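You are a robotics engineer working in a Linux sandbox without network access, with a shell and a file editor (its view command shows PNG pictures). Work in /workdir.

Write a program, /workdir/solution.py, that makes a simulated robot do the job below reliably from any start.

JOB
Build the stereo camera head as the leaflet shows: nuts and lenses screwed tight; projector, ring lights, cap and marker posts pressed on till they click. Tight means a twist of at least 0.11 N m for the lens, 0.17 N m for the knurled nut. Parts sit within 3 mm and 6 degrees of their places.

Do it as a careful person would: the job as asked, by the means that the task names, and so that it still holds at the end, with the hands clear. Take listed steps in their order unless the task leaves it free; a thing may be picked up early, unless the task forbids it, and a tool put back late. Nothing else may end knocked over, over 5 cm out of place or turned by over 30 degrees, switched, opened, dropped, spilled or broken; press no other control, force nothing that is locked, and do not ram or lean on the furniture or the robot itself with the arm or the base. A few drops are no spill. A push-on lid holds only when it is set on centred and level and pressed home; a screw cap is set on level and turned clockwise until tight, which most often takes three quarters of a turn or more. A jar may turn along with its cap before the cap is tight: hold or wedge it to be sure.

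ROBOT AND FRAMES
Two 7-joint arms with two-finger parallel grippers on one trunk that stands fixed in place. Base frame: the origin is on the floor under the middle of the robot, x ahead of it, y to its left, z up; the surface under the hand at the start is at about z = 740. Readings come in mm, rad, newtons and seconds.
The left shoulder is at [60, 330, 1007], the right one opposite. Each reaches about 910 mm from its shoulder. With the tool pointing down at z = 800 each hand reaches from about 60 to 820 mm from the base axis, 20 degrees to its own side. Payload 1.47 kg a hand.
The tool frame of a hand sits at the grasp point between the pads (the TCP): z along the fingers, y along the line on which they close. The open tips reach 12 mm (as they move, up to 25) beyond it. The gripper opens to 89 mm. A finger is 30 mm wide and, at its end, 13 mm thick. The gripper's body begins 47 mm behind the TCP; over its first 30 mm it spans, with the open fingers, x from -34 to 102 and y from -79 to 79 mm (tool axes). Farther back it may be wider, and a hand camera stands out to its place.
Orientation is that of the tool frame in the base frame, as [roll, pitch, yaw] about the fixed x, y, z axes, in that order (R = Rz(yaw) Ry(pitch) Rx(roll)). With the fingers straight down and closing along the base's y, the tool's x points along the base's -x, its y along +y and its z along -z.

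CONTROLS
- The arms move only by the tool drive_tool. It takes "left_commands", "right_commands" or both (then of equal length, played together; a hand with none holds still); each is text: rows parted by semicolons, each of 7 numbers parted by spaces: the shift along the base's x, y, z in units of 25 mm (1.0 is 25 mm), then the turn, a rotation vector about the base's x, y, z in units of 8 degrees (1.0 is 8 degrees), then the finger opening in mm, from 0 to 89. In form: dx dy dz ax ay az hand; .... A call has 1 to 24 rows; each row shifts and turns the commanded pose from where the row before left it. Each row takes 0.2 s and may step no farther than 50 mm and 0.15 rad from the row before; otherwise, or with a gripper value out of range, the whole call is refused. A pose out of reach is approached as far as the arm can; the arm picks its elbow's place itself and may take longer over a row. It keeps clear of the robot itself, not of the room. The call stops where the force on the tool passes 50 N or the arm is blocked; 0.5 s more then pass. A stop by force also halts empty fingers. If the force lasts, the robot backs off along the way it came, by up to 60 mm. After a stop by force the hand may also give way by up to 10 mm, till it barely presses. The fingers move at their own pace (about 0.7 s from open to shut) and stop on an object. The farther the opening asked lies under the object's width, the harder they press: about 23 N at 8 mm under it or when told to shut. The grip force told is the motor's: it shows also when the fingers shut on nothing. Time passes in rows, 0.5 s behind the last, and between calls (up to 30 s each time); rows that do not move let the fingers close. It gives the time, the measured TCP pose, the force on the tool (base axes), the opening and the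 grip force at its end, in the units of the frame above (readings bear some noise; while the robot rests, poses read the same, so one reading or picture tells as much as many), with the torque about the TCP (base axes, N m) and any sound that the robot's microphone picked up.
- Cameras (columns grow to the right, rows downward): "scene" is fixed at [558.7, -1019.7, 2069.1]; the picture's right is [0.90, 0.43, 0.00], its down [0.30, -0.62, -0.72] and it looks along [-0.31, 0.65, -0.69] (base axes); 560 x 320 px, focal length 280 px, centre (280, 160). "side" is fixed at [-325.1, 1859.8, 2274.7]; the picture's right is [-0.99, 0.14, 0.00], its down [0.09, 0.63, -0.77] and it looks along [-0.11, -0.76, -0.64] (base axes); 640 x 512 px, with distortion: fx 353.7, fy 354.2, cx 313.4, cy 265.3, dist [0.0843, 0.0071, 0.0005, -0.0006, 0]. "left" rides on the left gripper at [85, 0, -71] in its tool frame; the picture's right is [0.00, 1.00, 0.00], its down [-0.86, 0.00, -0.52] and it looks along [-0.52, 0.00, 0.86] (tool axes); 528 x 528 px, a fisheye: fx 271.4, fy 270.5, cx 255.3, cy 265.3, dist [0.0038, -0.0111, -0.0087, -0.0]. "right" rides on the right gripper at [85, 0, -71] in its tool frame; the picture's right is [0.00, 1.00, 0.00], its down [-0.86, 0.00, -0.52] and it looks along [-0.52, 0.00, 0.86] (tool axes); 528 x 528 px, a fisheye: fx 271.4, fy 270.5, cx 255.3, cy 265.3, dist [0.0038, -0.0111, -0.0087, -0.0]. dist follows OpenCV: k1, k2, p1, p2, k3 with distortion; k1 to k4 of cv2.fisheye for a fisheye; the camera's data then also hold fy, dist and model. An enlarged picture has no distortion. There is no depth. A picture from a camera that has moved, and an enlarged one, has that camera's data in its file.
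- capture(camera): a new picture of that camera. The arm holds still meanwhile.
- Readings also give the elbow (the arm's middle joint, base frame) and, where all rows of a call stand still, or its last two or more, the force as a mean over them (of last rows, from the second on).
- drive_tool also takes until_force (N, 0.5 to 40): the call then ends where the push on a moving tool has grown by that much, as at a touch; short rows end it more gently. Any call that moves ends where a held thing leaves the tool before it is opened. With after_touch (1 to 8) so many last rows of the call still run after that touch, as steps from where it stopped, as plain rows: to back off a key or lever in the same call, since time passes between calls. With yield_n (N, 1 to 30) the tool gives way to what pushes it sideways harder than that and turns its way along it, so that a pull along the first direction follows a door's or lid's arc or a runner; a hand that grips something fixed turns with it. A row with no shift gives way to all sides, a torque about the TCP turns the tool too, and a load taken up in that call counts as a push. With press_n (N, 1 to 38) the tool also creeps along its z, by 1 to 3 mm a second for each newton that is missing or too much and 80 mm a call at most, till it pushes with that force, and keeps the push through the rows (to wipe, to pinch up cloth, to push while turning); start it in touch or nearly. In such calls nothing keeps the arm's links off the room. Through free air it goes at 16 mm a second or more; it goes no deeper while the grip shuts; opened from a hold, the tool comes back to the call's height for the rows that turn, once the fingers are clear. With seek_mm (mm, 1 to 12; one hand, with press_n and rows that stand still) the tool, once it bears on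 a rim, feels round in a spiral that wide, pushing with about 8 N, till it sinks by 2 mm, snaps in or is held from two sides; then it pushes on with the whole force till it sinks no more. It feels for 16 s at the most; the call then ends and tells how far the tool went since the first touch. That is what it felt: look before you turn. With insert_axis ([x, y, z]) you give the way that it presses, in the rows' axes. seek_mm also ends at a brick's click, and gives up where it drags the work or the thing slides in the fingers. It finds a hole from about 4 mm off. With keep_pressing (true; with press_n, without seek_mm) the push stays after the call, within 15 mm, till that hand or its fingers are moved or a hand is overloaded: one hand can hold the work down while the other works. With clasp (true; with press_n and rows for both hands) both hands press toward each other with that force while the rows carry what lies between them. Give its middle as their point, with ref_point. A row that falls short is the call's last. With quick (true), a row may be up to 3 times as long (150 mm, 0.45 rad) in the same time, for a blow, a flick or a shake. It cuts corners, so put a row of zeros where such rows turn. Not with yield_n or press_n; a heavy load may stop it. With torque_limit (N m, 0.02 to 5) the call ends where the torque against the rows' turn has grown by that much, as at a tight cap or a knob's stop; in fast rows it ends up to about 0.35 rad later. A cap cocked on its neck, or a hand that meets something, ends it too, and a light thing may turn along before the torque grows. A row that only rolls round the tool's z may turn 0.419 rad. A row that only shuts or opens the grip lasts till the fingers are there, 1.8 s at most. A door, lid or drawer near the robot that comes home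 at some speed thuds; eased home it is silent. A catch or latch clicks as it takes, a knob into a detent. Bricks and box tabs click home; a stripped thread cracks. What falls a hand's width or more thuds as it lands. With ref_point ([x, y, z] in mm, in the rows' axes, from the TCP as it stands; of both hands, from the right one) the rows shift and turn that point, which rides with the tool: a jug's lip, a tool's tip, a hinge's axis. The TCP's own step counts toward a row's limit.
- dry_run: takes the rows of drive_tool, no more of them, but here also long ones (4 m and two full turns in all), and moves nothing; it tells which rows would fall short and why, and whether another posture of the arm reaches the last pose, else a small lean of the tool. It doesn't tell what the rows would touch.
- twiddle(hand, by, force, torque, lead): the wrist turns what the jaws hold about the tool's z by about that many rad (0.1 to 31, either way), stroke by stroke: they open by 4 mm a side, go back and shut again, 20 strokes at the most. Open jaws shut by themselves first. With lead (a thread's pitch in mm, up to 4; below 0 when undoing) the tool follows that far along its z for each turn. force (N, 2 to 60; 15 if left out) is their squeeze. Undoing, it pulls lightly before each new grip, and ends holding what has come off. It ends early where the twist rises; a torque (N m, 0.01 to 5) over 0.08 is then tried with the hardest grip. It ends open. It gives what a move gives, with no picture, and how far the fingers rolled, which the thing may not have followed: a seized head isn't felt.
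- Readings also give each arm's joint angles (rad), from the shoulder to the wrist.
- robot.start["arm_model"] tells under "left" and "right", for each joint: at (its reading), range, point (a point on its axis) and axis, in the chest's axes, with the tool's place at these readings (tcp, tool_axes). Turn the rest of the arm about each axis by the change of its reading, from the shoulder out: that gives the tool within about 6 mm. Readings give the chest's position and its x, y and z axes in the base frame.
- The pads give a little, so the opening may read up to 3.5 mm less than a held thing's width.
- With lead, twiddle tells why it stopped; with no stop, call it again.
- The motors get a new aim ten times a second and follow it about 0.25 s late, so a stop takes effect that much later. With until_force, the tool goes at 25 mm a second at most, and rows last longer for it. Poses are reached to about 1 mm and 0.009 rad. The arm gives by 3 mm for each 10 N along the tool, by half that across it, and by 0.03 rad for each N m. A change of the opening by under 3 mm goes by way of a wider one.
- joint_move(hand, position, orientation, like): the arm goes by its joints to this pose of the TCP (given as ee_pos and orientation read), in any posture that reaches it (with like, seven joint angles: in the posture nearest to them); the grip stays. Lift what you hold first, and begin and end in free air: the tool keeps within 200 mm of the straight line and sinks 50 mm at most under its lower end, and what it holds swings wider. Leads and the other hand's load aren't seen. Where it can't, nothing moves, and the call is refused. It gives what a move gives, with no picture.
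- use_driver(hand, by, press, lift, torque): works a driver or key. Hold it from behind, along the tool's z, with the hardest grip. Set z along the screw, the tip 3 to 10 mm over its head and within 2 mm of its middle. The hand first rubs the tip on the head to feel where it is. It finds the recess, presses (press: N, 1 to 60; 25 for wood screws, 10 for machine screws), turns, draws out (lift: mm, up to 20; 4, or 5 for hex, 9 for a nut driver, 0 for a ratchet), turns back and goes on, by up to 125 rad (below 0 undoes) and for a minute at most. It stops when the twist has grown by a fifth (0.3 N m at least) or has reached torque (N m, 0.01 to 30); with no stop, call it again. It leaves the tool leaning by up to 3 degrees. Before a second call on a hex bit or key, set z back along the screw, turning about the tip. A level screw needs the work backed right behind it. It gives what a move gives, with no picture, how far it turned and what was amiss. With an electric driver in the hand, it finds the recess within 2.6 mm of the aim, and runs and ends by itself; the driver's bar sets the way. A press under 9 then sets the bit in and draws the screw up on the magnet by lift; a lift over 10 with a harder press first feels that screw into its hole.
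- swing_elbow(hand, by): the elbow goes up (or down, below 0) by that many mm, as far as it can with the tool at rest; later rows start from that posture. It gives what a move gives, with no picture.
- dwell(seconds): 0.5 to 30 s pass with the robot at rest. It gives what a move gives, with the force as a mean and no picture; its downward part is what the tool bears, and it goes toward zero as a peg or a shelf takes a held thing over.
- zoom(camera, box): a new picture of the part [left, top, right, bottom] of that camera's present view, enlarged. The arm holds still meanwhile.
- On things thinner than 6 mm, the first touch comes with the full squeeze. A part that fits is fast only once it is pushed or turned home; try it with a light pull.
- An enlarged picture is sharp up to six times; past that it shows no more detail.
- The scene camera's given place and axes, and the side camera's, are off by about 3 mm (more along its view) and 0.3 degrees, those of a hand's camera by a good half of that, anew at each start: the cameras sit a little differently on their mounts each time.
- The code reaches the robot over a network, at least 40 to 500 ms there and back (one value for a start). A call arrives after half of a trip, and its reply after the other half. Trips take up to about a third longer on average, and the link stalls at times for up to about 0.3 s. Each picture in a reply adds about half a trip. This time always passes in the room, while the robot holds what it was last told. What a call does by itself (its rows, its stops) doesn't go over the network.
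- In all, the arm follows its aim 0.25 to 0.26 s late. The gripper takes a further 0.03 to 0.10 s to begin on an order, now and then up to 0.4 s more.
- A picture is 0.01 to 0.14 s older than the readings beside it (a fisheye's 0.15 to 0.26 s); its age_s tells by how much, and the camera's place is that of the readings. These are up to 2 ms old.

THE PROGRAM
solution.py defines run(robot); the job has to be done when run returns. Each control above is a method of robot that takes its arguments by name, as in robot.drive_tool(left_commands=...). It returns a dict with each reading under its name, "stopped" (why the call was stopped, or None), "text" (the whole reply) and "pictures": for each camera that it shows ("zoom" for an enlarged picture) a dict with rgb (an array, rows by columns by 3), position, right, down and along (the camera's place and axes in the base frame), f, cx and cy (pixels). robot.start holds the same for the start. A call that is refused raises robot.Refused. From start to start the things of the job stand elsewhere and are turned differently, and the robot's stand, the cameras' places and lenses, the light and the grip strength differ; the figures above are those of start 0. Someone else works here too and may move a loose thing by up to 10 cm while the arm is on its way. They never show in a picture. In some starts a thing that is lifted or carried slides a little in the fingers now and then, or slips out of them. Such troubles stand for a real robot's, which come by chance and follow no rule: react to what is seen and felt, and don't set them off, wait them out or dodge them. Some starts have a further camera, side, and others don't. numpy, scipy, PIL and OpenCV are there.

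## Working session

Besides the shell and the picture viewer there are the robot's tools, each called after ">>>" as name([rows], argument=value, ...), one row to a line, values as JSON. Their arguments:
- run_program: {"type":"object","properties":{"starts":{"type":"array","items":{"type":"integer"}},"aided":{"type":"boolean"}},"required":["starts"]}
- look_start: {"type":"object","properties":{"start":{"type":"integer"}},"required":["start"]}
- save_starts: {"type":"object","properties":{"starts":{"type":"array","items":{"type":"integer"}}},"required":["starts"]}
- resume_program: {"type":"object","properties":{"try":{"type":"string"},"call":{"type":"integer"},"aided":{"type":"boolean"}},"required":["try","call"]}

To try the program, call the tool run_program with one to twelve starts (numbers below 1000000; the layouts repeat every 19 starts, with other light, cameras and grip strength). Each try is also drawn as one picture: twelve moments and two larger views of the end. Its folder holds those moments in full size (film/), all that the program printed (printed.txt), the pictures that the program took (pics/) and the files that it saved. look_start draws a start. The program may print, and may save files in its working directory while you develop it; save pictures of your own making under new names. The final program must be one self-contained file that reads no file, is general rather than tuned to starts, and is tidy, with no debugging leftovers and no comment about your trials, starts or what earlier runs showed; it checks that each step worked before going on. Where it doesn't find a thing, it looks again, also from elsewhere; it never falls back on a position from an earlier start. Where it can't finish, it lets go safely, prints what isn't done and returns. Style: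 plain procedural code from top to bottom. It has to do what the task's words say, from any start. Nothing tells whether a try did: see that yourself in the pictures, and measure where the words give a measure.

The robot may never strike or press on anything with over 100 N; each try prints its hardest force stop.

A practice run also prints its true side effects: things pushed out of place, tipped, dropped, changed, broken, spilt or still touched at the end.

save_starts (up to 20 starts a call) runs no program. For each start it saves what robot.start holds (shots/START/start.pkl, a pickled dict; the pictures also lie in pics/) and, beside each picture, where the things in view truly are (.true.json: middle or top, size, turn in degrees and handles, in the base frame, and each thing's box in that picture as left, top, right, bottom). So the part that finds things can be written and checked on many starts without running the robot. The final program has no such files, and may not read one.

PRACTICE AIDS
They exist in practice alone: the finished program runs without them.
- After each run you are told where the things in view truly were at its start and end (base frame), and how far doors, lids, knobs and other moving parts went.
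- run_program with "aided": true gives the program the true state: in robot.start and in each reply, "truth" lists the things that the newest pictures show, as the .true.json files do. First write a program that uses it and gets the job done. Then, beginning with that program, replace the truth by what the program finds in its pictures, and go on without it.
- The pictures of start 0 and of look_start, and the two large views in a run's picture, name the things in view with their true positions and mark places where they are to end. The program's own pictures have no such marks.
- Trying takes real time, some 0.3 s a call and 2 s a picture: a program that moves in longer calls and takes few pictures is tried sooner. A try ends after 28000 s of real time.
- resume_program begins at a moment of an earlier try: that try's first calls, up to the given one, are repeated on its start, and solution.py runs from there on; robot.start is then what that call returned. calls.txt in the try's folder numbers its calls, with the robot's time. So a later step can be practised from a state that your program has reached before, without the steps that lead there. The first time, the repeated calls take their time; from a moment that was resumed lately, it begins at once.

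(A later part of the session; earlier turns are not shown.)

```bash
cd /workdir; sed -n 965,1216p src/b_head.py
```

```text
    """Holds the part over its place and measures both in the same pictures. Gives the pose
    in which the part will be home."""
    spec = KINDS[name]
    hover = raised(tool_for(hand, seat_of(name, spot) @ turned), spec.rim - spec.seat + 20)
    if is_long(spec):
        beyond, before = (shifted(hover, (x, 0, 0)) for x in (65, -65))
        hover = beyond if spare_reach(hand, beyond) > 20 else before
    travel(hand, hover)
    rim = apply(seat_of(name, spot), (0, 0, spec.rim - spec.seat))
    view = wide = look(hand, rim, 140 if is_long(spec) else 115)
    if not is_long(spec):
        view = look(hand, rim + UP * (6 + spec.size[2] / 2), 22 + max(spec.size[0], spec.size[2] / 2))
    measure_load(hand, view)
    in_hand = (spec.shape, held_pose(hand))
    body = measure_body(screened(wide, in_hand), assembly())
    seat = seat_of(name, spot)
    if spec.base:
        form, height = spec.base
        expected = body @ pose((*spot, height))
        view = screened(view, in_hand, (PLATE, raised(body, KINDS["face plate"].seat)))
        place, score = best_fit(form, [expected], view, leeway_of(0.6, 0.6, 0, 0, 0, 0), 1.5)
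        if score > 0.4:
            seat = shifted(seat, (place - expected)[:3, 3] * (1, 1, 0))
    return seat @ turned


def height_over(hand, home):
    return held_pose(hand)[2, 3] - home[2, 3]


def touch_down(hand, home):
    """Brings the held part just over the mouth of its place, and lowers it a little way or till
    it meets something. Gives its height over home then."""
    arm = state.hands[hand]
    spec = KINDS[arm.load.thing.name]
    drop = spec.rim - spec.seat
    over = raised(tool_for(hand, home), drop + 3.5)
    path = [raised(arm.aim, max(over[2, 3] - arm.aim[2, 3], 0)), over]
    for _ in range(3):
        if drive(hand, *path, stride=5, until_force=6) or apart(held_pose(hand), home) < 0.8:
            break
        path = [over]
    if apart(held_pose(hand), home) > 4:
        raise Trouble("the hand does not get over the place")
    drive(hand, raised(over, -10.5), stride=1.5, until_force=3)
    return height_over(hand, home)


def enter(hand, home):
    """Sets the held part into the mouth of its place, feeling for it if it lands on the rim. A part
    with a thread sinks in so little that the rim's height is felt first, to tell the two apart."""
    spec = KINDS[state.hands[hand].load.thing.name]
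    drop = spec.rim - spec.seat
    if spec.pitch:
        inside = np.clip(touch_down(hand, shifted(home, 4.5 * tool_pose(hand)[:3, 1])) - 0.55, drop - 2.5, drop + 3)
        tries = [(0, 0), (0, 0), *zip(*round_trip(6))]
        return any(touch_down(hand, shifted(home, (1.5 * x, 1.5 * y, 0))) < inside for x, y in tries)
    if touch_down(hand, home) > drop - 4:
        drive(hand, pause=2, press_n=6, seek_mm=3, insert_axis=[0, 0, -1])
    return height_over(hand, home) < drop - 4


def push_home(hand, home, gently=False):
    """Pushes the held part straight down, harder step by step, till it is home and has clicked, if it
    is one that clicks. One that bears the hardest push there has clicked unheard. Tells whether it is home."""
    arm = state.hands[hand]
    spec = KINDS[arm.load.thing.name]
    if not is_long(spec):
        set_fingers(hand, gap_of(hand) - FIRM_GRIP)
    for force in (4,) if gently else (6, 10, 14, 20, 27):
        if height_over(hand, home) < 1.5 and (state.clicked or not spec.clicks):
            return True
        if height_over(hand, home) > 9:
            drive(hand, raised(arm.aim, 6 - height_over(hand, home)), stride=3, until_force=force)
        drive(hand, raised(arm.aim, -max(height_over(hand, home), 0) - force / 3), stride=1.5, until_force=force)
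    return state.clicked or not gently and abs(height_over(hand, home)) < 2


def roll(hand, clockwise, sink, opening):
    """Rows that turn the tool about the upright, in rad, and the pose in which they end."""
    aim = state.hands[hand].aim
    count = int(abs(clockwise) / 0.41) + 1
    rows = [row(np.divide(sink, count), -UP * clockwise / count, opening)] * count
    return rows, pose(aim[:3, 3] + sink, turn("z", -np.degrees(clockwise)) @ aim[:3, :3])


def screw_tight(hand, home, opening):
    """Runs the gripped part down its thread in long strokes and tightens it. Tells whether
    the twist that was asked for came up."""
    arm = state.hands[hand]
    spec = KINDS[arm.load.thing.name]
    axis, lowest = arm.aim[:3, 3].copy(), tool_for(hand, home)[2, 3]
    load, arm.load = arm.load, None
    for _ in range(10):
        wound = SIDE[hand] * joints_of(hand)[6]
        axis[2] = max(axis[2] - spec.pitch * (wound + 2.9) / (2 * np.pi), lowest)
        rows, goal = roll(hand, wound + 2.9, axis - arm.aim[:3, 3], 0)
        if play(hand, rows, goal, torque_limit=0.55 * spec.torque):
            break
        wound = SIDE[hand] * joints_of(hand)[6]
        rows, goal = roll(hand, wound - 2.9, axis - arm.aim[:3, 3], opening)
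        still = (0, 0, 0), (0, 0, 0)
        play(hand, [row(*still, opening), *rows, row(*still, 0)], goal)
        if abs(gap_of(hand) - 2 * spec.size[0]) > 4.5:
            raise Trouble(f"the {load.thing.name} left its thread")
    for _ in range(3):
        reply = call("twiddle", hand=hand, by=4, lead=spec.pitch, torque=spec.torque)
        arm.aim, arm.opening, arm.landings = tool_pose(hand), gap_of(hand), 1
        if reply["stopped"]:
            break
    load.thing.pose = pose((*arm.aim[:2, 3], home[2, 3]))
    return "rose to the torque" in str(reply["stopped"])


def fetch(name, spot):
    """Grips a loose part so that it can be set on its place. One that has fallen over, or that can't be
    brought there in one grip, is first stood on a free spot; one that can't be gripped is dragged free."""
    spec, seat = KINDS[name], seat_of(name, spot)
    for number in range(5):
        astray = [thing for thing in known(name) if tilt(thing.pose) > 1 or thing.pose[2, 3] > state.table + 9]
        things = on_seat(name, spot) or astray[:1] or sorted(known(name), key=lambda thing: -spot[1] * thing.pose[1, 3])
        thing = things[0]
        if is_long(spec) and not astray:
            pull_plate_closer(thing)
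        directly = tilt(thing.pose) < 25 or name in ("marker post", "face plate") or number > 1
        plan = directly and plan_move(things, [seat])
        if plan:
            take(plan)
            return plan
        plan = plan_move([thing], free_spots(thing))
        if plan:
            take(plan)
            set_down(plan.hand, plan.target, plan.release)
        else:
            drag(thing)
        forget(thing)
        if not examine(name, thing.pose):
            state.things.append(thing)
            raise Trouble(f"the {name} is not where it was put")
    raise Trouble(f"there is no way to grip the {name}")


def put_on(name, spot):
    """Brings a part to its place and starts it there; one without a thread is pushed home at once,
    unless it has to click and the hand leans too far for that."""
    spec, plan = KINDS[name], fetch(name, spot)
    hand, turned = plan.hand, np.linalg.inv(seat_of(name, spot)) @ plan.target
    state.clicked = False
    for _ in range(4):
        home = aim_at_seat(hand, name, spot, turned)
        if enter(hand, home):
            plan.thing.fast = not spec.pitch and push_home(hand, home, spec.clicks and abs(plan.grip.lean) > 40)
            state.body = shifted(state.body, (held_pose(hand) - home)[:3, 3] * (1, 1, 0))
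            let_go(hand, plan.release)
            return plan.thing
    raise Trouble(f"the {name} does not go into its place")


def fasten(thing, spot):
    """Grips a part that has been started on its place, and screws or pushes it home."""
    spec, home = KINDS[thing.name], seat_of(thing.name, spot)
    plan = plan_move([thing], [home], straight=bool(spec.pitch))
    if not plan:
        raise Trouble(f"there is no way to grip the {thing.name}")
    take(plan)
    if spec.pitch:
        thing.fast = screw_tight(plan.hand, home, plan.grip.width + 9)
    else:
        thing.fast = push_home(plan.hand, home)
    let_go(plan.hand, plan.opening)


def back_off():
    """Puts back whatever the hands hold and lifts them clear."""
    for hand, arm in state.hands.items():
        if arm.load:
            opening = gap_of(hand) + 12
            try:
                set_down(hand, arm.load.thing.pose, opening)
            except Trouble:
                arm.load = None
                drive(hand, raised(arm.aim, -100), stride=3, until_force=3)
                let_go(hand, opening)
        elif arm.opening < gap_of(hand) - 3:
            let_go(hand, gap_of(hand) + 12)
        elif hand == state.worker:
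            drive(hand, withdrawn(arm.aim, 30), stride=10)


def finish(thing, spot):
    """Looks at a part that has been started on its place, and works on it till it is seen to be home."""
    spec, turns = KINDS[thing.name], 0
    for _ in range(6):
        height = inspect(seat_view(thing.name, spot), thing, spot)
        if height is not None and thing.fast and height < 2.5:
            return thing
        if height is None or height > spec.rim - spec.seat + 1 or turns == 2 and not thing.fast:
            thing, turns = put_on(thing.name, spot), 0
        else:
            fasten(thing, spot)
            turns += 1
    raise Trouble(f"the {thing.name} does not get home")


def install(name, spot):
    """One step of the leaflet, tried again after each trouble. Tells whether it is done."""
    for attempt in range(10):
        state.doubt = 12.0 * max(attempt - 1, 0)
        try:
            if (attempt or not known(name)) and not take_stock(name, spot):
                print(f"The {'body' if state.body is None else name} is nowhere to be seen.")
                return False
            forget(finish((on_seat(name, spot) or [put_on(name, spot)])[0], spot))
            state.built.append((name, spot))
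            return True
        except Trouble as trouble:
            print(f"Trying again: {trouble}.")
            back_off()
    return False


def begin(robot):
    state.robot, state.reading = robot, dict(robot.start)
    state.body, state.built, state.things, state.fixtures = None, [], [], []
    for hand in SIDE:
        lens = robot.start["pictures"].get(hand) or robot.capture(camera=hand)["pictures"][hand]
        state.hands[hand] = Record(aim=tool_pose(hand), landings=1, opening=89, load=None, parked=False, lens=lens,
                                   mount=np.linalg.inv(tool_pose(hand)) @ camera_pose(lens), camera_error=np.eye(4))


def clear_hands():
    """Parks both hands. One that is stopped on its way backs off and tries again."""
    for hand, _ in product(SIDE, range(3)):
        try:
            park(hand)
        except Trouble:
            state.worker = hand
            back_off()


def run(robot):
    begin(robot)
    try:
        clear_hands()
        for name, spot in STEPS:
            if not install(name, spot):
                break
        clear_hands()
    except Trouble as trouble:
        print(f"Stopping: {trouble}.")
    left_over = [name for name, _ in STEPS[len(state.built):]]
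    print("Not done: " + ", ".join(left_over) + "." if left_over else "The stereo camera head is built.")
```

```bash
cd /workdir; sed -n 244,376p runs/037_start401/log.txt | cut -c1-220
```

```text
 445   932 == marker post (50, -30)
 445   932 plan ('right', 0, (0.0, 0.0, 0.0, 1.0), 'tilt', 0, 0, 'at', array([ 359.5, -170. ,  748. ]), 'yaw', -105, '->', -106, 35, 35)
 449   943   thing 0.72 moved [-0. -1.  0.] true-est [0.5 1.1 0.5] yaw 90.0 tilt 0
 451   945   thing 0.76 moved [-0.6  0.1  0. ] true-est [1.  0.9 0.5] yaw 90.0 tilt 0
 460   955   load 0.72 slid [0.1 0.5 0.6] [ 0.4 -0.3  0. ] true-est [ 0.7  1.4 -0. ] yaw 89.0 tilt 0
 460   955   body 0.85 moved [-0.5  0.5  0. ] -0.84 true-est [0.8 0.  0. ] yaw -91.0 tilt 0
 460   955   seat 0.55 shift [0.2 0.2]
 461   958      rel [ 0.6  0.3 13.7] 0.3  {'until_force': 6}
 462   959     drive {'until_force': 3} {'stopped': 'the force on the tool changed by as much as was asked'} [542.4, -142.0, 842.6] F [0.4, -0.4, 0.0] gap 18.0
 462   959      rel [-0.  -0.4 11.3] 0.2 stop {'until_force': 3}
 463   976     drive {'press_n': 6, 'seek_mm': 3, 'insert_axis': [0, 0, -1]} {'the right tool went since the first touch': '[2.3, -0.6, -4.8]'} [545.1, -142.2, 837.9] F [-0.8, -0.2, 6.3] gap 18.0
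 463   976      rel [ 2.6 -0.5  6.6] 0.3  {'press_n': 6}
 463   976   entered False
 468   979 !! back off  the marker post hangs askew in the fingers score 0.49 [([360.0, -50.0, 789.0], 0), ([360.0, -110.0, 789.0], 0), ([542.0, -142.0, 823.0], 2)]
 472   988     drive {'until_force': 3} {'stopped': 'the force on the tool changed by as much as was asked'} [359.2, -170.6, 826.9] F [0.3, 0.7, -0.5] gap 18.0
 474   991   set down [ 359.  -170.9  748. ] 0
 487  1003 stock [('mark', [359, -50], 0), ('mark', [359, -110], 0), ('mark', [360, -171], 0)] body [ 491.3 -111.6  740. ] -0.6
 487  1003 plan ('right', 0, (0.0, 0.0, 0.0, 1.0), 'tilt', 0, 0, 'at', array([ 359.9, -170.8,  748. ]), 'yaw', -105, '->', -106, 35, 35)
 490  1017   thing 0.74 moved [ 0.2 -0.9  0. ] true-est [0.9 0.7 0.5] yaw 90.0 tilt 0
 492  1020   thing 0.76 moved [-0.3 -0.3  0. ] true-est [1.2 1.  0.5] yaw 90.0 tilt 0
 501  1030   load 0.72 slid [-1.2  0.9 -0.2] [ 0.6  0.5 -0. ] true-est [0.6 1.3 0. ] yaw 89.0 tilt 0
 501  1030   body 0.85 moved [0.9 0.7 0. ] -0.84 true-est [ 0.8 -0.1  0. ] yaw -91.0 tilt 0
 501  1030   seat 0.56 shift [0.  0.2]
 502  1032      rel [-0.7 -0.5 14.4] 0.1  {'until_force': 6}
 503  1033      rel [-0.6 -0.2 13.7] 0.2  {'until_force': 6}
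 504  1035      rel [-0.5 -0.5  3.2] 0.2  {'until_force': 3}
 504  1035   entered True
 505  1036      rel [-0.6 -0.5  3. ] 0.2  {}
 506  1038     drive {'until_force': 6} {'stopped': 'the force on the tool changed by as much as was asked', 'heard': 'snap'} [541.7, -142.7, 832.4] F [0.0, -1.7, 0.8] gap 17.8
 506  1038      rel [-0.7 -0.9 -0.2] 0.2 stop {'until_force': 6}
 506  1038   pushed True
 509  1040   body 0.79 moved [0.8 1.2 0. ] -0.85 true-est [ 0.7 -0.3  0. ] yaw -90.0 tilt 0
 509  1040   inspect 0.7 height 0.5 off [-0. -0.] true-est [ 0.2  0.4 -0.8] yaw 89.0 tilt 0
 509  1040 == marker post (-50, -110)
 509  1040 plan ('right', 0, (0.0, 0.0, 0.0, 1.0), 'tilt', 0, 0, 'at', array([ 359.1, -110.2,  748. ]), 'yaw', -90, '->', -121, 35, 35)
 512  1046   thing 0.76 moved [ 0.6 -0.6  0. ] true-est [0.3 0.7 0.5] yaw 90.0 tilt 0
 514  1048   thing 0.77 moved [-0.2 -0.1  0. ] true-est [0.5 0.9 0.5] yaw 90.0 tilt 0
 519  1055     drive {} {'stopped': 'the held thing left the tool'} [358.7, -110.8, 882.1] F [-0.6, -0.9, 0.6] gap 14.0
 522  1062 !! back off  the marker post slipped out of the fingers score 0.77 [([360.0, -50.0, 789.0], 0), ([376.0, -131.0, 755.0], 101), ([542.0, -141.0, 789.0], 0)]
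 542  1095   hunt marker post [ 209.  509. -261.   39.] [(0.68, [374, -132, 756], 105), (0.68, [374, -132, 756], 105), (0.67, [374, -132, 756], 105), (0.64, [376, -131, 757], 99), (0.54, [352, -128, 761], 75)] truth [([3
 549  1117   examined marker post 0.7 [ 375.1 -131.5  755.5] tilt 103 true-est [ 0.9  0.5 -0.5] yaw 36.0 tilt 101 cpu 10
 549  1117 stock [('mark', [359, -50], 0), ('mark', [336, -125], 103)] body [ 491.4 -111.4  740. ] -0.6
 549  1117 plan None
 549  1117 plan ('right', 189, (0.0, 105.0, 6.0, 0.3), 'tilt', 103, 90, 'at', array([ 336.1, -125.1,  764.4]), 'yaw', 170, '->', -121, 35, 35)
 551  1136   thing 0.67 moved [-0.5  0.1 -0.9] true-est [ 1.2  0.2 -0.4] yaw 36.0 tilt 101
 553  1138   thing 0.69 moved [-0.5 -0.1 -0.1] true-est [ 1.7  0.3 -0.3] yaw 36.0 tilt 101
 561  1154     drive {'until_force': 3} {'stopped': 'the force on the tool changed by as much as was asked'} [587.5, -25.1, 771.9] F [-0.1, -0.1, 1.0] gap 18.9
 563  1156   set down [551.4 -87.2 749.3] 90
 570  1168   examined marker post 0.64 [569.1 -50.  748.8] tilt 88 true-est [ 0.9  0.  -0.8] yaw 153.0 tilt 88 cpu 11
 570  1168 plan None
 570  1168 plan ('right', 170, (0.0, 90.0, 0.0, 0.3), 'tilt', 88, 90, 'at', array([546.8, -83.8, 747.2]), 'yaw', -124, '->', -121, 35, 35)
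 573  1198   thing 0.69 moved [-0.6 -1.  -0.2] true-est [ 1.4  1.1 -0.2] yaw 153.0 tilt 88
 575  1200   thing 0.72 moved [0.1 0.2 0.2] true-est [ 1.3  0.9 -0.5] yaw 153.0 tilt 88
 583  1211     drive {'until_force': 3} {'stopped': 'the force on the tool changed by as much as was asked'} [588.2, -25.4, 771.4] F [-0.5, 0.0, 0.1] gap 18.7
 585  1214   set down [551.4 -87.2 749.5] 90
 592  1225   examined marker post 0.73 [571.5 -50.7 748.3] tilt 88 true-est [ 0.5  0.7 -0.3] yaw 156.0 tilt 88 cpu 17
 592  1225 plan None
 592  1225 plan ('right', 175, (0.0, 90.0, 0.0, 0.3), 'tilt', 88, 90, 'at', array([551.4, -85.8, 746.7]), 'yaw', -120, '->', -121, 35, 35)
 595  1260   thing 0.72 moved [-0.6 -1.1 -0.1] true-est [1.  1.9 0. ] yaw 156.0 tilt 88
 597  1263   thing 0.72 moved [0.3 0.2 0.2] true-est [ 0.8  1.7 -0.2] yaw 156.0 tilt 88
 604  1272     drive {'until_force': 3} {'stopped': 'the force on the tool changed by as much as was asked'} [588.4, -24.9, 770.6] F [0.3, -0.9, 0.0] gap 18.7
 606  1275   set down [551.4 -87.2 749.5] 90
 613  1286   examined marker post 0.73 [571.9 -50.8 749. ] tilt 88 true-est [ 1.1 -0.2 -1. ] yaw 155.0 tilt 88 cpu 12
 613  1286 plan None
 613  1286 plan ('right', 176, (0.0, 90.0, 0.0, 0.3), 'tilt', 88, 90, 'at', array([550.9, -85.5, 747.7]), 'yaw', -121, '->', -121, 35, 35)
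 616  1312   thing 0.71 moved [-0.5 -0.9 -0.7] true-est [ 1.5  0.7 -0.4] yaw 155.0 tilt 88
 618  1314   thing 0.74 moved [-0.1  0.   0.2] true-est [ 1.6  0.7 -0.5] yaw 155.0 tilt 88
 625  1325     drive {'until_force': 3} {'stopped': 'the force on the tool changed by as much as was asked'} [588.3, -24.9, 770.0] F [-0.3, 0.6, -0.1] gap 18.4
 627  1327   set down [551.4 -87.2 749.5] 90
 634  1339   examined marker post 0.74 [571.2 -50.8 749. ] tilt 88 true-est [ 0.8 -0.2 -1. ] yaw 156.0 tilt 88 cpu 13
 634  1339 plan None
 634  1339 plan ('right', 175, (0.0, 90.0, 0.0, 0.3), 'tilt', 88, 90, 'at', array([551.4, -86. , 747.4]), 'yaw', -120, '->', -121, 35, 35)
 637  1366   thing 0.71 moved [-0.3 -0.9 -0.6] true-est [ 1.   0.7 -0.4] yaw 156.0 tilt 88
 639  1369   thing 0.71 moved [-0.  0. -0.] true-est [ 1.1  0.7 -0.3] yaw 156.0 tilt 88
 646  1379     drive {'until_force': 3} {'stopped': 'the force on the tool changed by as much as was asked'} [587.6, -25.4, 771.0] F [0.5, -0.3, 0.5] gap 18.9
 648  1381   set down [551.4 -87.2 749.5] 90
 655  1392   examined marker post 0.72 [571.  -51.4 748.3] tilt 88 true-est [ 1.   0.4 -0.3] yaw 155.0 tilt 88 cpu 14
 655  1392 !! back off  there is no way to grip the marker post score 0.72 [([360.0, -50.0, 789.0], 0), ([572.0, -51.0, 748.0], 88), ([542.0, -141.0, 789.0], 0)]
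 676  1443   hunt marker post [ 400.  700. -236.   64.] [(0.62, [571, -51, 749], 89), (0.37, [563, -73, 747], 89), (0.33, [563, -72, 752], 101), (0.29, [537, -115, 809], 83), (0.28, [534, -163, 802], 50)] truth [([360.0,
 683  1466   examined marker post 0.71 [571.3 -51.3 749.1] tilt 88 true-est [ 0.7  0.3 -1.1] yaw 155.0 tilt 88 cpu 10
 683  1466 stock [('mark', [359, -50], 0), ('mark', [551, -86], 88)] body [ 491.5 -111.3  740. ] -0.6
 683  1466 plan None
 683  1466 plan ('right', 176, (0.0, 90.0, 0.0, 0.3), 'tilt', 88, 90, 'at', array([550.6, -86.2, 747.7]), 'yaw', -121, '->', -121, 35, 35)
 686  1496   thing 0.69 moved [-0.7 -0.8 -0.6] true-est [ 1.3  1.2 -0.5] yaw 155.0 tilt 88
 688  1498   thing 0.75 moved [-0.   0.1 -0.1] true-est [ 1.4  1.1 -0.4] yaw 155.0 tilt 88
 695  1508     drive {'until_force': 3} {'stopped': 'the force on the tool changed by as much as was asked'} [588.3, -25.3, 769.2] F [0.4, -0.9, -0.6] gap 18.5
 697  1510   set down [551.6 -87.1 749.5] 90
 704  1521   examined marker post 0.75 [571.3 -51.3 749. ] tilt 88 true-est [ 0.7  0.3 -1. ] yaw 157.0 tilt 88 cpu 13
 704  1521 plan None
 704  1521 plan ('right', 179, (0.0, 90.0, 0.0, 0.3), 'tilt', 88, 90, 'at', array([551.9, -86.8, 747.5]), 'yaw', -119, '->', -121, 35, 35)
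 707  1553   thing 0.71 moved [-0.4 -0.6 -0.6] true-est [ 1.   1.  -0.5] yaw 157.0 tilt 88
 709  1555   thing 0.74 moved [ 0.2 -0.9 -0. ] true-est [ 0.8  1.8 -0.4] yaw 157.0 tilt 88
 717  1565     drive {'until_force': 2} {'stopped': 'the held thing left the tool'} [588.5, -24.7, 790.2] F [-0.2, -1.2, 0.7] gap 13.3
 718  1568 !! back off  the marker post slipped out of the fingers score 0.74 [([360.0, -50.0, 789.0], 0), ([574.0, -49.0, 748.0], 88), ([542.0, -141.0, 789.0], 0)]
 739  1602   hunt marker post [ 402.  702. -237.   63.] [(0.64, [573, -49, 750], 89), (0.38, [566, -71, 749], 88), (0.3, [537, -115, 809], 81), (0.25, [536, -164, 801], 49), (0.25, [581, -47, 744], 94)] truth [([360.0, -
 746  1628   examined marker post 0.75 [573.4 -49.5 747.6] tilt 88 true-est [0.6 0.5 0.4] yaw 157.0 tilt 88 cpu 12
 746  1628 stock [('mark', [359, -50], 0), ('mark', [554, -85], 88)] body [ 491.5 -111.5  740. ] -0.6
 746  1628 plan None
 746  1628 plan ('left', 182, (0.0, 90.0, 0.0, 0.3), 'tilt', 88, 90, 'at', array([554.1, -85. , 746.2]), 'yaw', -119, '->', -121, 35, 35)
 751  1662   thing 0.68 moved [ 0.1 -0.8  0.2] true-est [0.4 1.3 0.1] yaw 157.0 tilt 88
 753  1664   thing 0.7 moved [ 0.1 -0.1  0.4] true-est [ 0.4  1.4 -0.5] yaw 157.0 tilt 88
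 761  1678     drive {'until_force': 3} {'stopped': 'the force on the tool changed by as much as was asked'} [370.7, 137.0, 770.6] F [0.7, 0.0, 0.6] gap 19.0
 763  1681   set down [333.3  75.2 749.5] 90
 770  1695   examined marker post 0.67 [354.3 110.2 748.2] tilt 87 true-est [ 0.7  0.8 -0.2] yaw 154.0 tilt 88 cpu 5
 770  1695 plan None
 770  1695 plan ('left', 169, ('shaft', -90.0, 40.0), 'tilt', 87, 90, 'at', array([333.1,  75.7, 746.4]), 'yaw', 58, '->', 89, 30, 30)
 773  1717   thing 0.76 moved [ 0.4  0.6 -0.9] true-est [0.3 0.3 0.2] yaw 154.0 tilt 88
 775  1719   thing 0.69 moved [ 0.5  0.4 -0.9] true-est [-0.2 -0.1  0.9] yaw 154.0 tilt 88
 782  1730     drive {'until_force': 3} {'stopped': 'the force on the tool changed by as much as was asked'} [354.3, 129.5, 770.8] F [-1.2, -0.3, 1.1] gap 13.7
 784  1732   set down [353.7  89.6 749.5] 90
 790  1742   examined marker post 0.69 [354.3 128.7 747.9] tilt 88 true-est [-0.3  1.3  0.1] yaw -175.0 tilt 88 cpu 5
 790  1742 plan None
 790  1742 plan ('left', 185, ('shaft', -90.0, 28.0), 'tilt', 88, 90, 'at', array([354.2,  88.2, 746.6]), 'yaw', 90, '->', 89, 30, 30)
 792  1761   thing 0.77 moved [ 0.3  1.2 -0.2] true-est [-0.6  0.1 -0.3] yaw -175.0 tilt 88
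 794  1763   thing 0.72 moved [-0.1  0.2  0.1] true-est [-0.6 -0.1 -0.4] yaw -175.0 tilt 88
 801  1774     drive {'until_force': 3} {'stopped': 'the force on the tool changed by as much as was asked'} [354.5, 117.3, 770.8] F [0.0, -0.4, -0.3] gap 14.3
 803  1776   set down [353.7  89.6 749.3] 90
 810  1786   examined marker post 0.68 [354.2 128.6 748. ] tilt 88 true-est [-0.2  1.4 -0. ] yaw -175.0 tilt 88 cpu 5
 810  1786 plan None
 810  1786 plan ('left', 172, ('shaft', -90.0, 28.0), 'tilt', 88, 90, 'at', array([353.9,  88.2, 746.6]), 'yaw', 90, '->', 89, 30, 30)
 812  1806   thing 0.74 moved [0.3 0.8 0.4] true-est [-0.4  0.5 -0.5] yaw -175.0 tilt 88
 814  1808   thing 0.74 moved [-0.  -0.1  0.2] true-est [-0.5  0.7 -0.7] yaw -175.0 tilt 88
 821  1818     drive {'until_force': 3} {'stopped': 'the force on the tool changed by as much as was asked'} [354.7, 117.9, 772.6] F [0.3, 0.3, 1.0] gap 14.1
 823  1820   set down [353.7  89.6 749.5] 90
 830  1831   examined marker post 0.67 [355.6 129.4 748.2] tilt 88 true-est [ 0.4  1.6 -0.2] yaw -175.0 tilt 88 cpu 5
 830  1831 plan None
 830  1831 plan ('left', 172, ('shaft', -90.0, 40.0), 'tilt', 88, 90, 'at', array([355.3,  88.9, 746.7]), 'yaw', 89, '->', 89, 30, 30)
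 832  1851   thing 0.75 moved [ 0.1  0.6 -0.4] true-est [ 0.4  1.  -0.3] yaw -175.0 tilt 88
 834  1853   thing 0.72 moved [ 0.   0.6 -0.6] true-est [0.3 0.5 0.2] yaw -175.0 tilt 88
 841  1863     drive {'until_force': 3} {'stopped': 'the force on the tool changed by as much as was asked'} [353.1, 128.7, 771.1] F [0.3, -0.5, 0.9] gap 13.7
 843  1866   set down [353.7  89.6 749.5] 90
 849  1875   examined marker post 0.67 [352.3 128.5 748.2] tilt 88 true-est [-0.3  0.5 -0.2] yaw -175.0 tilt 88 cpu 5
 849  1875 !! back off  there is no way to grip the marker post score 0.67 [([360.0, -50.0, 789.0], 0), ([352.0, 129.0, 748.0], 88), ([542.0, -141.0, 789.0], 0)]
```

```bash
cd /workdir; cat dev/t61.py; echo ------; cat dev/t30.py; echo ------; sed -n 1,145p src/b_head.py
```

```text
exec(open('/workdir/dev/off.py').read())
reset(); state.reading={'chest position':[0,0,1007.]}
state.body=pose((493,36,740)); state.built=STEPS[:4]; state.fixtures=[(RACK,pose((360,y,748))) for y in (100,40,-20)]
rng=np.random.default_rng(1)
for name in ('nut','lens'):
  for k in range(7):
    spec=KINDS[name]; xy=(484,-177) if k==0 else (rng.uniform(380,700),rng.choice([-1,1])*rng.uniform(190,350))
    th=Record(name=name,pose=shifted(lying(spec,turn('y',180),740),(*xy,0)),fast=False)
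    state.things=[th,*(Record(name='marker post',pose=pose((360,y,748))) for y in (100,40,-20))]+([Record(name='lens',pose=pose((485,-212,740)))] if k==0 and name=='nut' else [])
    t=time.time(); p=plan_move([th],free_spots(th))
    if p:
        tool=th.pose@p.grip.pose; tip=apply(tool,(0,0,tip_reach(p.grip.width)))
        print(name,np.round(xy),p.hand,round(p.cost),[float(x) for x in p.grip.family],'tip z',round(tip[2]-740,1),'-> tilt',round(tilt(p.target)),round(time.time()-t))
    else: print(name,xy,None)
------
exec(open('/workdir/dev/off.py').read())
import multiprocessing as mp
L=pickle.load(open('/workdir/dev/layouts.pkl','rb'))
def scene(n):
    reset(); state.reading={'chest position':[0,0,1007.]}; state.built=[]
    state.body=tpose([t for t in L[n] if nm(t)=='body'][0])
    state.things=[Record(name=nm(t),pose=tpose(t)) for t in L[n] if nm(t) in KINDS and nm(t)!='body']
    state.fixtures=[(RACK,pose(t.pose[:3,3])) for t in state.things if t.name=='marker post']
    state.fixtures.append((LEAFLET,{18:pose((706,-148,740),turn('z',-2)),1:pose((769,-86,740),turn('z',2))}.get(n,pose((900,0,740)))))
def job(a):
    n,name,ang,yaw=a
    scene(n); spec=KINDS[name]
    for nm_,spot in STEPS:
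        if nm_==name: break
        state.things.remove([t for t in state.things if t.name==nm_][0]) if 0 else forget(known(nm_)[0]); state.built.append((nm_,spot))
    th=known(name)[0]; t0=time.time()
    at=th.pose[:3,3]*(1,1,0)
    if name=='marker post': at=free_spots(Record(name='ring light'))[-1][:3,3]*(1,1,0)
    P=pose(at,turn('z',yaw)@turn('y',ang)); th.pose=raised(P,740-lowest_point(spec.shape,P))
    out=[]
    for k in range(3):
        direct=plan_move([th],[seat_of(name,spot)]) if tilt(th.pose)<25 or name=='marker post' else None
        if direct: out.append(f"direct c{direct.cost:.0f} {direct.grip.family[1:]}"); break
        p=plan_move([th],free_spots(th))
        if not p: out.append('NONE'); break
        out.append(f"{p.hand[0]} c{p.cost:.0f} {p.grip.family[1:]} pick{180-tilt(th.pose@p.grip.pose):.0f} put{180-tilt(p.target@p.grip.pose):.0f} ->t{tilt(p.target):.0f}")
        th.pose=p.target if tilt(p.target)>60 else laid_flat(p.target)
    return f"{a} {time.time()-t0:.0f}s "+' | '.join(out)
if __name__=='__main__':
    A=[(n,name,ang,yaw) for name in (sys.argv[1:] or KINDS) if name!='face plate' for ang in ((88,) if name=='marker post' else (90,180)) for n,yaw in ((3,40),(10,200))]
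    with mp.Pool(2) as P:
        for r in P.imap(job,A): print(r,flush=True)
------


# ------------------------------------------------------------------ free room

def assembly():
    """The body with all that has been built onto it."""
    return shape(BODY, *(moved(KINDS[name].shape, *spot, KINDS[name].seat) for name, spot in state.built))


def seat_of(name, spot):
    return state.body @ pose((*spot, KINDS[name].seat))


def middle_of(spec, place):
    return apply(place, (0, 0, spec.size[2] / 2))


def solid_corners(form):
    """For each solid of a shape, points that span it."""
    cos, sin = round_trip(16)
    for box in form["boxes"]:
        yield list(product(*box.reshape(2, 3).T))
    rods = [*form["rods"], *((x, y, radius, z - radius, z + radius) for x, y, z, radius in form["balls"])]
    for x, y, radius, z0, z1 in rods:
        yield np.vstack([np.c_[x + radius * cos, y + radius * sin, z + 0 * cos] for z in (z0, z1)])


def map_cells(points):
    cells = np.rint((np.asarray(points)[..., :2] - MAP_CORNER) / MAP_CELL).astype(np.int32)
    return np.clip(cells, 0, np.array(MAP_SIZE) - 1)


def pieces(but=None):
    """The shapes and poses of all known things but one."""
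    loose = [(KINDS[thing.name].shape, thing.pose) for thing in state.things if thing is not but]
    return [(assembly(), state.body), *loose, *(fixture for fixture in state.fixtures if fixture[0] is not but)]


def pieces_near(place, but=None):
    return [(form, at) for form, at in pieces(but) if apart(at, place) < 260]


def share_buried(spec, place):
    """The share of a part's edges that would lie in the table or in a known thing."""
    edges = spec.shape["edges"][:, :3]
    points = apply(place, edges + 2 * np.sign(UP * spec.size[2] / 2 - edges))
    buried = points[:, 2] < state.table - 2
    for form, at in pieces_near(place):
        local = apply(np.linalg.inv(at), points)
        buried |= hidden(form, local, local + 0.01, 0.0)
    return buried.mean()


def height_map(but=None, margin=0.0):
    """The height of all known things but one, each widened by the margin."""
    solids = [apply(place, corners) for form, place in pieces(but) for corners in solid_corners(form)]
    heights = np.full(MAP_SIZE, state.table, np.float32)
    for corners in sorted(solids, key=lambda points: points[:, 2].max()):
        cv2.fillConvexPoly(heights, cv2.convexHull(map_cells(corners)[:, ::-1].astype(np.int32)),
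                           corners[:, 2].max() + 1.5)
    width = 2 * round(margin / MAP_CELL) + 1
    return cv2.dilate(heights, cv2.getStructuringElement(cv2.MORPH_ELLIPSE, (width, width)))


def height_maps(but):
    return [height_map(but, margin) for margin, _, _ in MARGINS]


def height_at(heights, points):
    cells = map_cells(points)
    return heights[cells[..., 0], cells[..., 1]]


def room_under(points, place, heights):
    """How far these points of a frame could sink from this place before they met something."""
    world = apply(place, points)
    return (world[:, 2] - height_at(heights, world)).min()


def box_points(box, spacing):
    lines = [np.linspace(low, high, int((high - low) / spacing) + 2) for low, high in zip(box[:3], box[3:])]
    return np.array(list(product(*lines)))


@lru_cache(maxsize=None)
def hand_points(*gaps):
    """Points that fill the hand, with its fingers at each of these openings."""
    fingers = [box_points(box, 7) for gap in gaps for box in hand_boxes(gap)[:4]]
    return np.vstack(fingers + [box_points(box, 11) for box in hand_boxes(gaps[0])[4:]])


def part_points(name):
    x, y, height = KINDS[name].size
    return box_points((-x, -y, 0, x, y, height), 9)


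def shoulder_of(hand):
    return np.add(state.reading["chest position"], (60, 330 * SIDE[hand], 0))


def arm_span(hand, tool):
    """The way from the shoulder to the wrist: its part along the tool and its part across it."""
    x, y, z = (shoulder_of(hand) - tool[:3, 3]) @ tool[:3, :3]
    return -z - 247, np.hypot(x, y) - 76


def spare_reach(hand, tool):
    """How much farther the arm could stretch with its tool in this pose."""
    return 645 - np.hypot(*arm_span(hand, tool))


def wrist_bend(hand, tool):
    """The angle between forearm and tool. Where it nears zero, the wrist flips over."""
    along, across = arm_span(hand, tool)
    span = np.hypot(along, across)
    at_wrist = np.arccos(min((span ** 2 + 351 ** 2 - 298 ** 2) / (2 * 351 * span), 1))
    return np.degrees(np.arctan2(across, along) - at_wrist) - 12.7


def within_reach(hand, tool, spare, bend=0.0):
    """The pose, stood more upright till the wrist has that much bend, and drawn toward
    the shoulder till the arm has that much reach to spare."""
    while wrist_bend(hand, tool) < bend and tool[2, 2] > -0.99:
        tool = pose(tool[:3, 3], Rotation.from_rotvec(0.05 * np.cross(UP, tool[:3, 2])).as_matrix() @ tool[:3, :3])
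    inward = (shoulder_of(hand) - tool[:3, 3]) * (1, 1, 0)
    while spare_reach(hand, tool) < spare and np.linalg.norm(inward) > 300:
        tool, inward = shifted(tool, 0.01 * inward), 0.99 * inward
    return tool


def yaw_of(tool):
    return np.degrees(np.arctan2(-tool[0, 1], tool[1, 1]))


def bearing(hand, tool):
    x, y, _ = apply(tool, (0, 0, -247)) - shoulder_of(hand)
    return np.degrees(np.arctan2(y, x))


def wrist_turn(hand, tool):
    """The turn of the wrist joint for this pose; its range runs from 10 to 370."""
    return (SIDE[hand] * (yaw_of(tool) - bearing(hand, tool)) - 10) % 360 + 10


# ------------------------------------------------------------------ moving and looking
```

```bash
cd /workdir; sed -n 1,200p src/a_head.py
```

```text
"""Builds the stereo camera head with a two-armed robot.

The hand cameras find the parts by matching edge models of them. Every part is then
looked at closely, gripped, measured in the fingers, set on its place by touch, and
checked. Lengths are in mm, forces in N, angles in degrees unless said otherwise.
"""
from functools import lru_cache
from itertools import product
from types import SimpleNamespace as Record

import cv2
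import numpy as np
from scipy.spatial.transform import Rotation

SIDE = {"left": 1, "right": -1}
UP = np.array([0.0, 0.0, 1.0])
WORK_AREA = (210, 900, -560, 560)
FINE, COARSE = 1.25, 2.5
# The heights over the table at which a fallen part is looked for.
FEET = (0, 10, 22, 34, 46, 58, 70, 82)
MAP_CORNER, MAP_CELL, MAP_SIZE = (60, -760), 2.0, (470, 760)
# Room for the hand, from ample to tight: gap to other things, gap to the gripped part, cost.
MARGINS = ((8, 8, 0), (4, 6, 6), (2, 3.5, 20))
# The joint angles, in rad, of a parked arm with its elbow up.
EASY_POSTURE = [0, -0.5, 0, 2.4, 0, 1.25, -2.0]
# How far the fingers are told to close past a part's width: to carry it, and to push it home.
LIGHT_GRIP, FIRM_GRIP = 4.5, 10
TONES = ("white", "dark", "red", "teal", "light")

# What is known of the robot and of the table.
state = Record(robot=None, reading={}, clicked=False, table=740.0, hands={}, worker="left",
               body=None, built=[], things=[], fixtures=[], doubt=0.0)


class Trouble(Exception):
    """A step did not work out."""


# ------------------------------------------------------------------ poses

def turn(axis, degrees):
    return Rotation.from_euler(axis, degrees, degrees=True).as_matrix()


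def pose(position, rotation=np.eye(3)):
    matrix = np.eye(4)
    matrix[:3, :3], matrix[:3, 3] = rotation, position
    return matrix


def apply(matrix, points):
    return np.asarray(points, float) @ matrix[:3, :3].T + matrix[:3, 3]


def shifted(matrix, shift):
    return pose(matrix[:3, 3] + shift, matrix[:3, :3])


def raised(matrix, height):
    return shifted(matrix, UP * height)


def heading(matrix):
    return np.degrees(np.arctan2(matrix[1, 0], matrix[0, 0]))


def tilt(matrix):
    return np.degrees(np.arccos(np.clip(matrix[2, 2], -1, 1)))


def turn_between(first, second):
    """The rotation vector, in rad, that leads from one pose's attitude to the other's."""
    return Rotation.from_matrix(second[:3, :3] @ first[:3, :3].T).as_rotvec()


def apart(first, second):
    """The distance between two poses, seen from above."""
    return np.linalg.norm(first[:2, 3] - second[:2, 3])


def fingers_down(yaw, lean=0.0):
    """A tool attitude. At yaw 0 the camera is on the robot's side; a positive lean raises it."""
    return turn("z", yaw) @ turn("y", lean) @ np.diag([-1.0, 1.0, -1.0])


# ------------------------------------------------------------------ shapes
# A shape holds edges (point, direction), solids that hide what is behind them
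# (boxes, upright rods, balls), and spots of known colour.

SHAPE_COLUMNS = {"edges": 6, "boxes": 6, "rods": 5, "balls": 4, "spots": 4}


def shape(*pieces, **rows):
    return {key: np.vstack([np.reshape(piece.get(key, []), (-1, width)) for piece in (*pieces, rows)])
            for key, width in SHAPE_COLUMNS.items()}


def moved(piece, x, y, z):
    shift = {"edges": [x, y, z, 0, 0, 0], "boxes": [x, y, z] * 2, "rods": [x, y, 0, z, z],
             "balls": [x, y, z, 0], "spots": [x, y, z, 0]}
    return {key: piece[key] + shift[key] for key in SHAPE_COLUMNS}


def line(start, end):
    start, span = np.array(start, float), np.subtract(end, start)
    length = np.linalg.norm(span)
    count = int(np.sqrt(length) * 1.6) + 1
    steps = (np.arange(count)[:, None] + 0.75) / (count + 0.5)
    return shape(edges=np.c_[start + steps * span, np.tile(span / length, (count, 1))])


def frame(x0, x1, y0, y1, z):
    corners = [(x0, y0, z), (x1, y0, z), (x1, y1, z), (x0, y1, z)]
    return shape(*(line(corners[i - 1], corners[i]) for i in range(4)))


def round_trip(count):
    angles = (np.arange(count) + 0.5) * 2 * np.pi / count
    return np.cos(angles), np.sin(angles)


def circle(radius, z):
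    cos, sin = round_trip(int(np.sqrt(radius) * 9))
    return shape(edges=np.c_[radius * cos, radius * sin, z + 0 * cos, -sin, cos, 0 * cos])


def block(x0, x1, y0, y1, z0, z1):
    return shape(frame(x0, x1, y0, y1, z1), boxes=[x0, y0, z0, x1, y1, z1])


def cube(half_x, half_y, height, tone):
    """A block with all its edges, which are slightly rounded, and with colour on its sides and bottom."""
    x, y, z = half_x - 0.25, half_y - 0.25, height / 2
    uprights = [line((i * x, j * y, 0), (i * x, j * y, height)) for i in (-1, 1) for j in (-1, 1)]
    faces = [(i * x, j * y, z + k * z) for i, j, k in product((-1, -0.6, 0.6, 1), repeat=3)
             if k < 1 and np.isclose(abs(i * j * k), 0.36)]
    return shape(block(-x, x, -y, y, 0.25, height - 0.25), frame(-x, x, -y, y, 0.25), *uprights, dabs(tone, *faces))


def rod(radius, z0, z1, bevel=0.0):
    return shape(circle(radius, z0), circle(radius - bevel, z1), rods=[0, 0, radius, z0, z1])


def paint(tone, radius, z, count=8):
    cos, sin = round_trip(count)
    return shape(spots=np.c_[radius * cos, radius * sin, z + 0 * cos, TONES.index(tone) + 0 * cos])


def dabs(tone, *points):
    return shape(spots=[(*point, TONES.index(tone)) for point in points])


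EYES = [(0, -64), (0, 64)]
STUDS = [(8, -120.3), (8, 120.3)]
PEGS = [(50, -30), (-50, -110), (-50, 100)]

STUD = shape(rod(3, 0.3, 14.8), circle(1.8, 16))
PEG = shape(circle(2.2, 10.5), frame(-11, 11, -10.5, 10.5, 0), rods=[0, 0, 3, 0, 9])
BODY = shape(
    shape(*(line((x, -106, 22), (x, 106, 22)) for x in (-29, 29)), boxes=[-29, -106, 0, 29, 106, 22]),
    block(-29, 29, -134.9, -105.6, 0, 38), block(-29, 29, 105.6, 134.9, 0, 38),
    frame(-18.8, 18.8, -13.8, 13.8, 22),
    *(frame(-18.8, 18.8, y - 18.8, y + 18.8, 22) for _, y in EYES),
    *(moved(STUD, x, y, 38) for x, y in STUDS),
    *(block(*sorted((np.sign(x) * 29, np.sign(x) * 60.8)), y - 10.6, y + 10.6, 0, 8) for x, y in PEGS),
    *(moved(shape(circle(2.2, 10.5), rods=[0, 0, 3, 0, 9]), x, y, 8) for x, y in PEGS),
    dabs("light", *((x, y, 38) for x in (-20, 20) for y in (-120, 120))))
STUD_HOLES = shape(*(moved(circle(3.65, 8.6), x, y, 0) for x, y in STUDS))
PLATE = shape(
    block(-29, 29, -135, 135, 0, 8.6), circle(11.9, 8.6),
    *(moved(shape(circle(15.45, 0), circle(22.85, 0.3), circle(26.5, 0.3), paint("teal", 19, 0, 4),
                  paint("light", 24.8, 0, 4)), x, y, 8.6) for x, y in EYES),
    STUD_HOLES, dabs("teal", *product((-20, 20), (-120, -25, 25, 120), (0, 8.6))),
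    dabs("teal", *product((-29, 29), (-100, 0, 100), (4.3,))))
MODULE = shape(cube(18, 18, 30, "teal"), rod(14.55, 30, 42.1), circle(11.5, 42.1), paint("light", 13, 42, 4),
               paint("teal", 21, 30, 4))
PROJECTOR = shape(cube(18, 12.8, 30, "red"), rod(11, 30, 50.3, 1.2), paint("dark", 6, 50, 4), paint("dark", 11, 42),
                  dabs("red", *((x, y, 30) for x in (-15, 15) for y in (-9, 0, 9))))
NUT = shape(rod(12.4, 4.2, 17, 0.15), circle(3.5, 17), rod(7.5, 0, 4), circle(3.2, 0),
            paint("light", 8, 17), paint("light", 9.3, 4.2), paint("light", 12.4, 8), paint("light", 12.4, 13))
LENS = shape(rod(16.05, 5.2, 38.8, 0.3), circle(16.05, 20), circle(11.85, 39.3), rod(11, 0, 5),
             paint("dark", 14, 39), paint("dark", 6, 39, 4), paint("dark", 6, 0, 4), paint("dark", 13.5, 5.2),
             paint("dark", 16, 10), paint("dark", 16, 33))
RING = shape(rod(27, 0.2, 14), circle(17.1, 14), circle(17.1, 0.2),
             *(paint("white", radius, z) for radius in (18.7, 25.5) for z in (0.2, 14)))
LAMPS = paint("red", 22, 14, 60)
CAP = shape(rod(14.5, 0.4, 12.6, 0.1), circle(11.2, 0.4), paint("white", 11, 12.6), paint("white", 1.5, 12.6, 4),
            paint("white", 12.8, 0.4))
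POST = shape(rod(6.95, -0.2, 58), paint("dark", 7, 25), paint("dark", 7, 45), balls=[0, 0, 71.8, 9.5])
RACK = shape(boxes=[-18, -26, -8, 18, 26, 0], rods=[0, 0, 3, 0, 10])
LEAFLET = shape(line((0, -210, 0), (0, 210, 0)), *(line((0, y, 0), (30, y, 60)) for y in (-210, 210)),
                dabs("white", *((3, y, 6) for y in range(-200, 201, 20))),
                boxes=[(z / 2 + 2, -208, 0, 300, 208, z) for z in range(10, 271, 20)])
# The camera of the next workplace, with its lens, which faces away from the robot, and the hub beside it.
NEIGHBOUR = shape(cube(44, 30, 82, "teal"), dabs("teal", *product((-36, 36), (-22, 22), (82,))),
                  boxes=[(-22, -80, 20, 22, -30, 64), (-300, -32, 0, -66, 32, 82)])


def kind(form, size, symmetry, hold=None, seat=0.0, rim=0.0, base=None, pitch=0.0, torque=0.0, clicks=False):
    """size: half widths and height; symmetry: the turn after which it looks the same, 0 if round;
```

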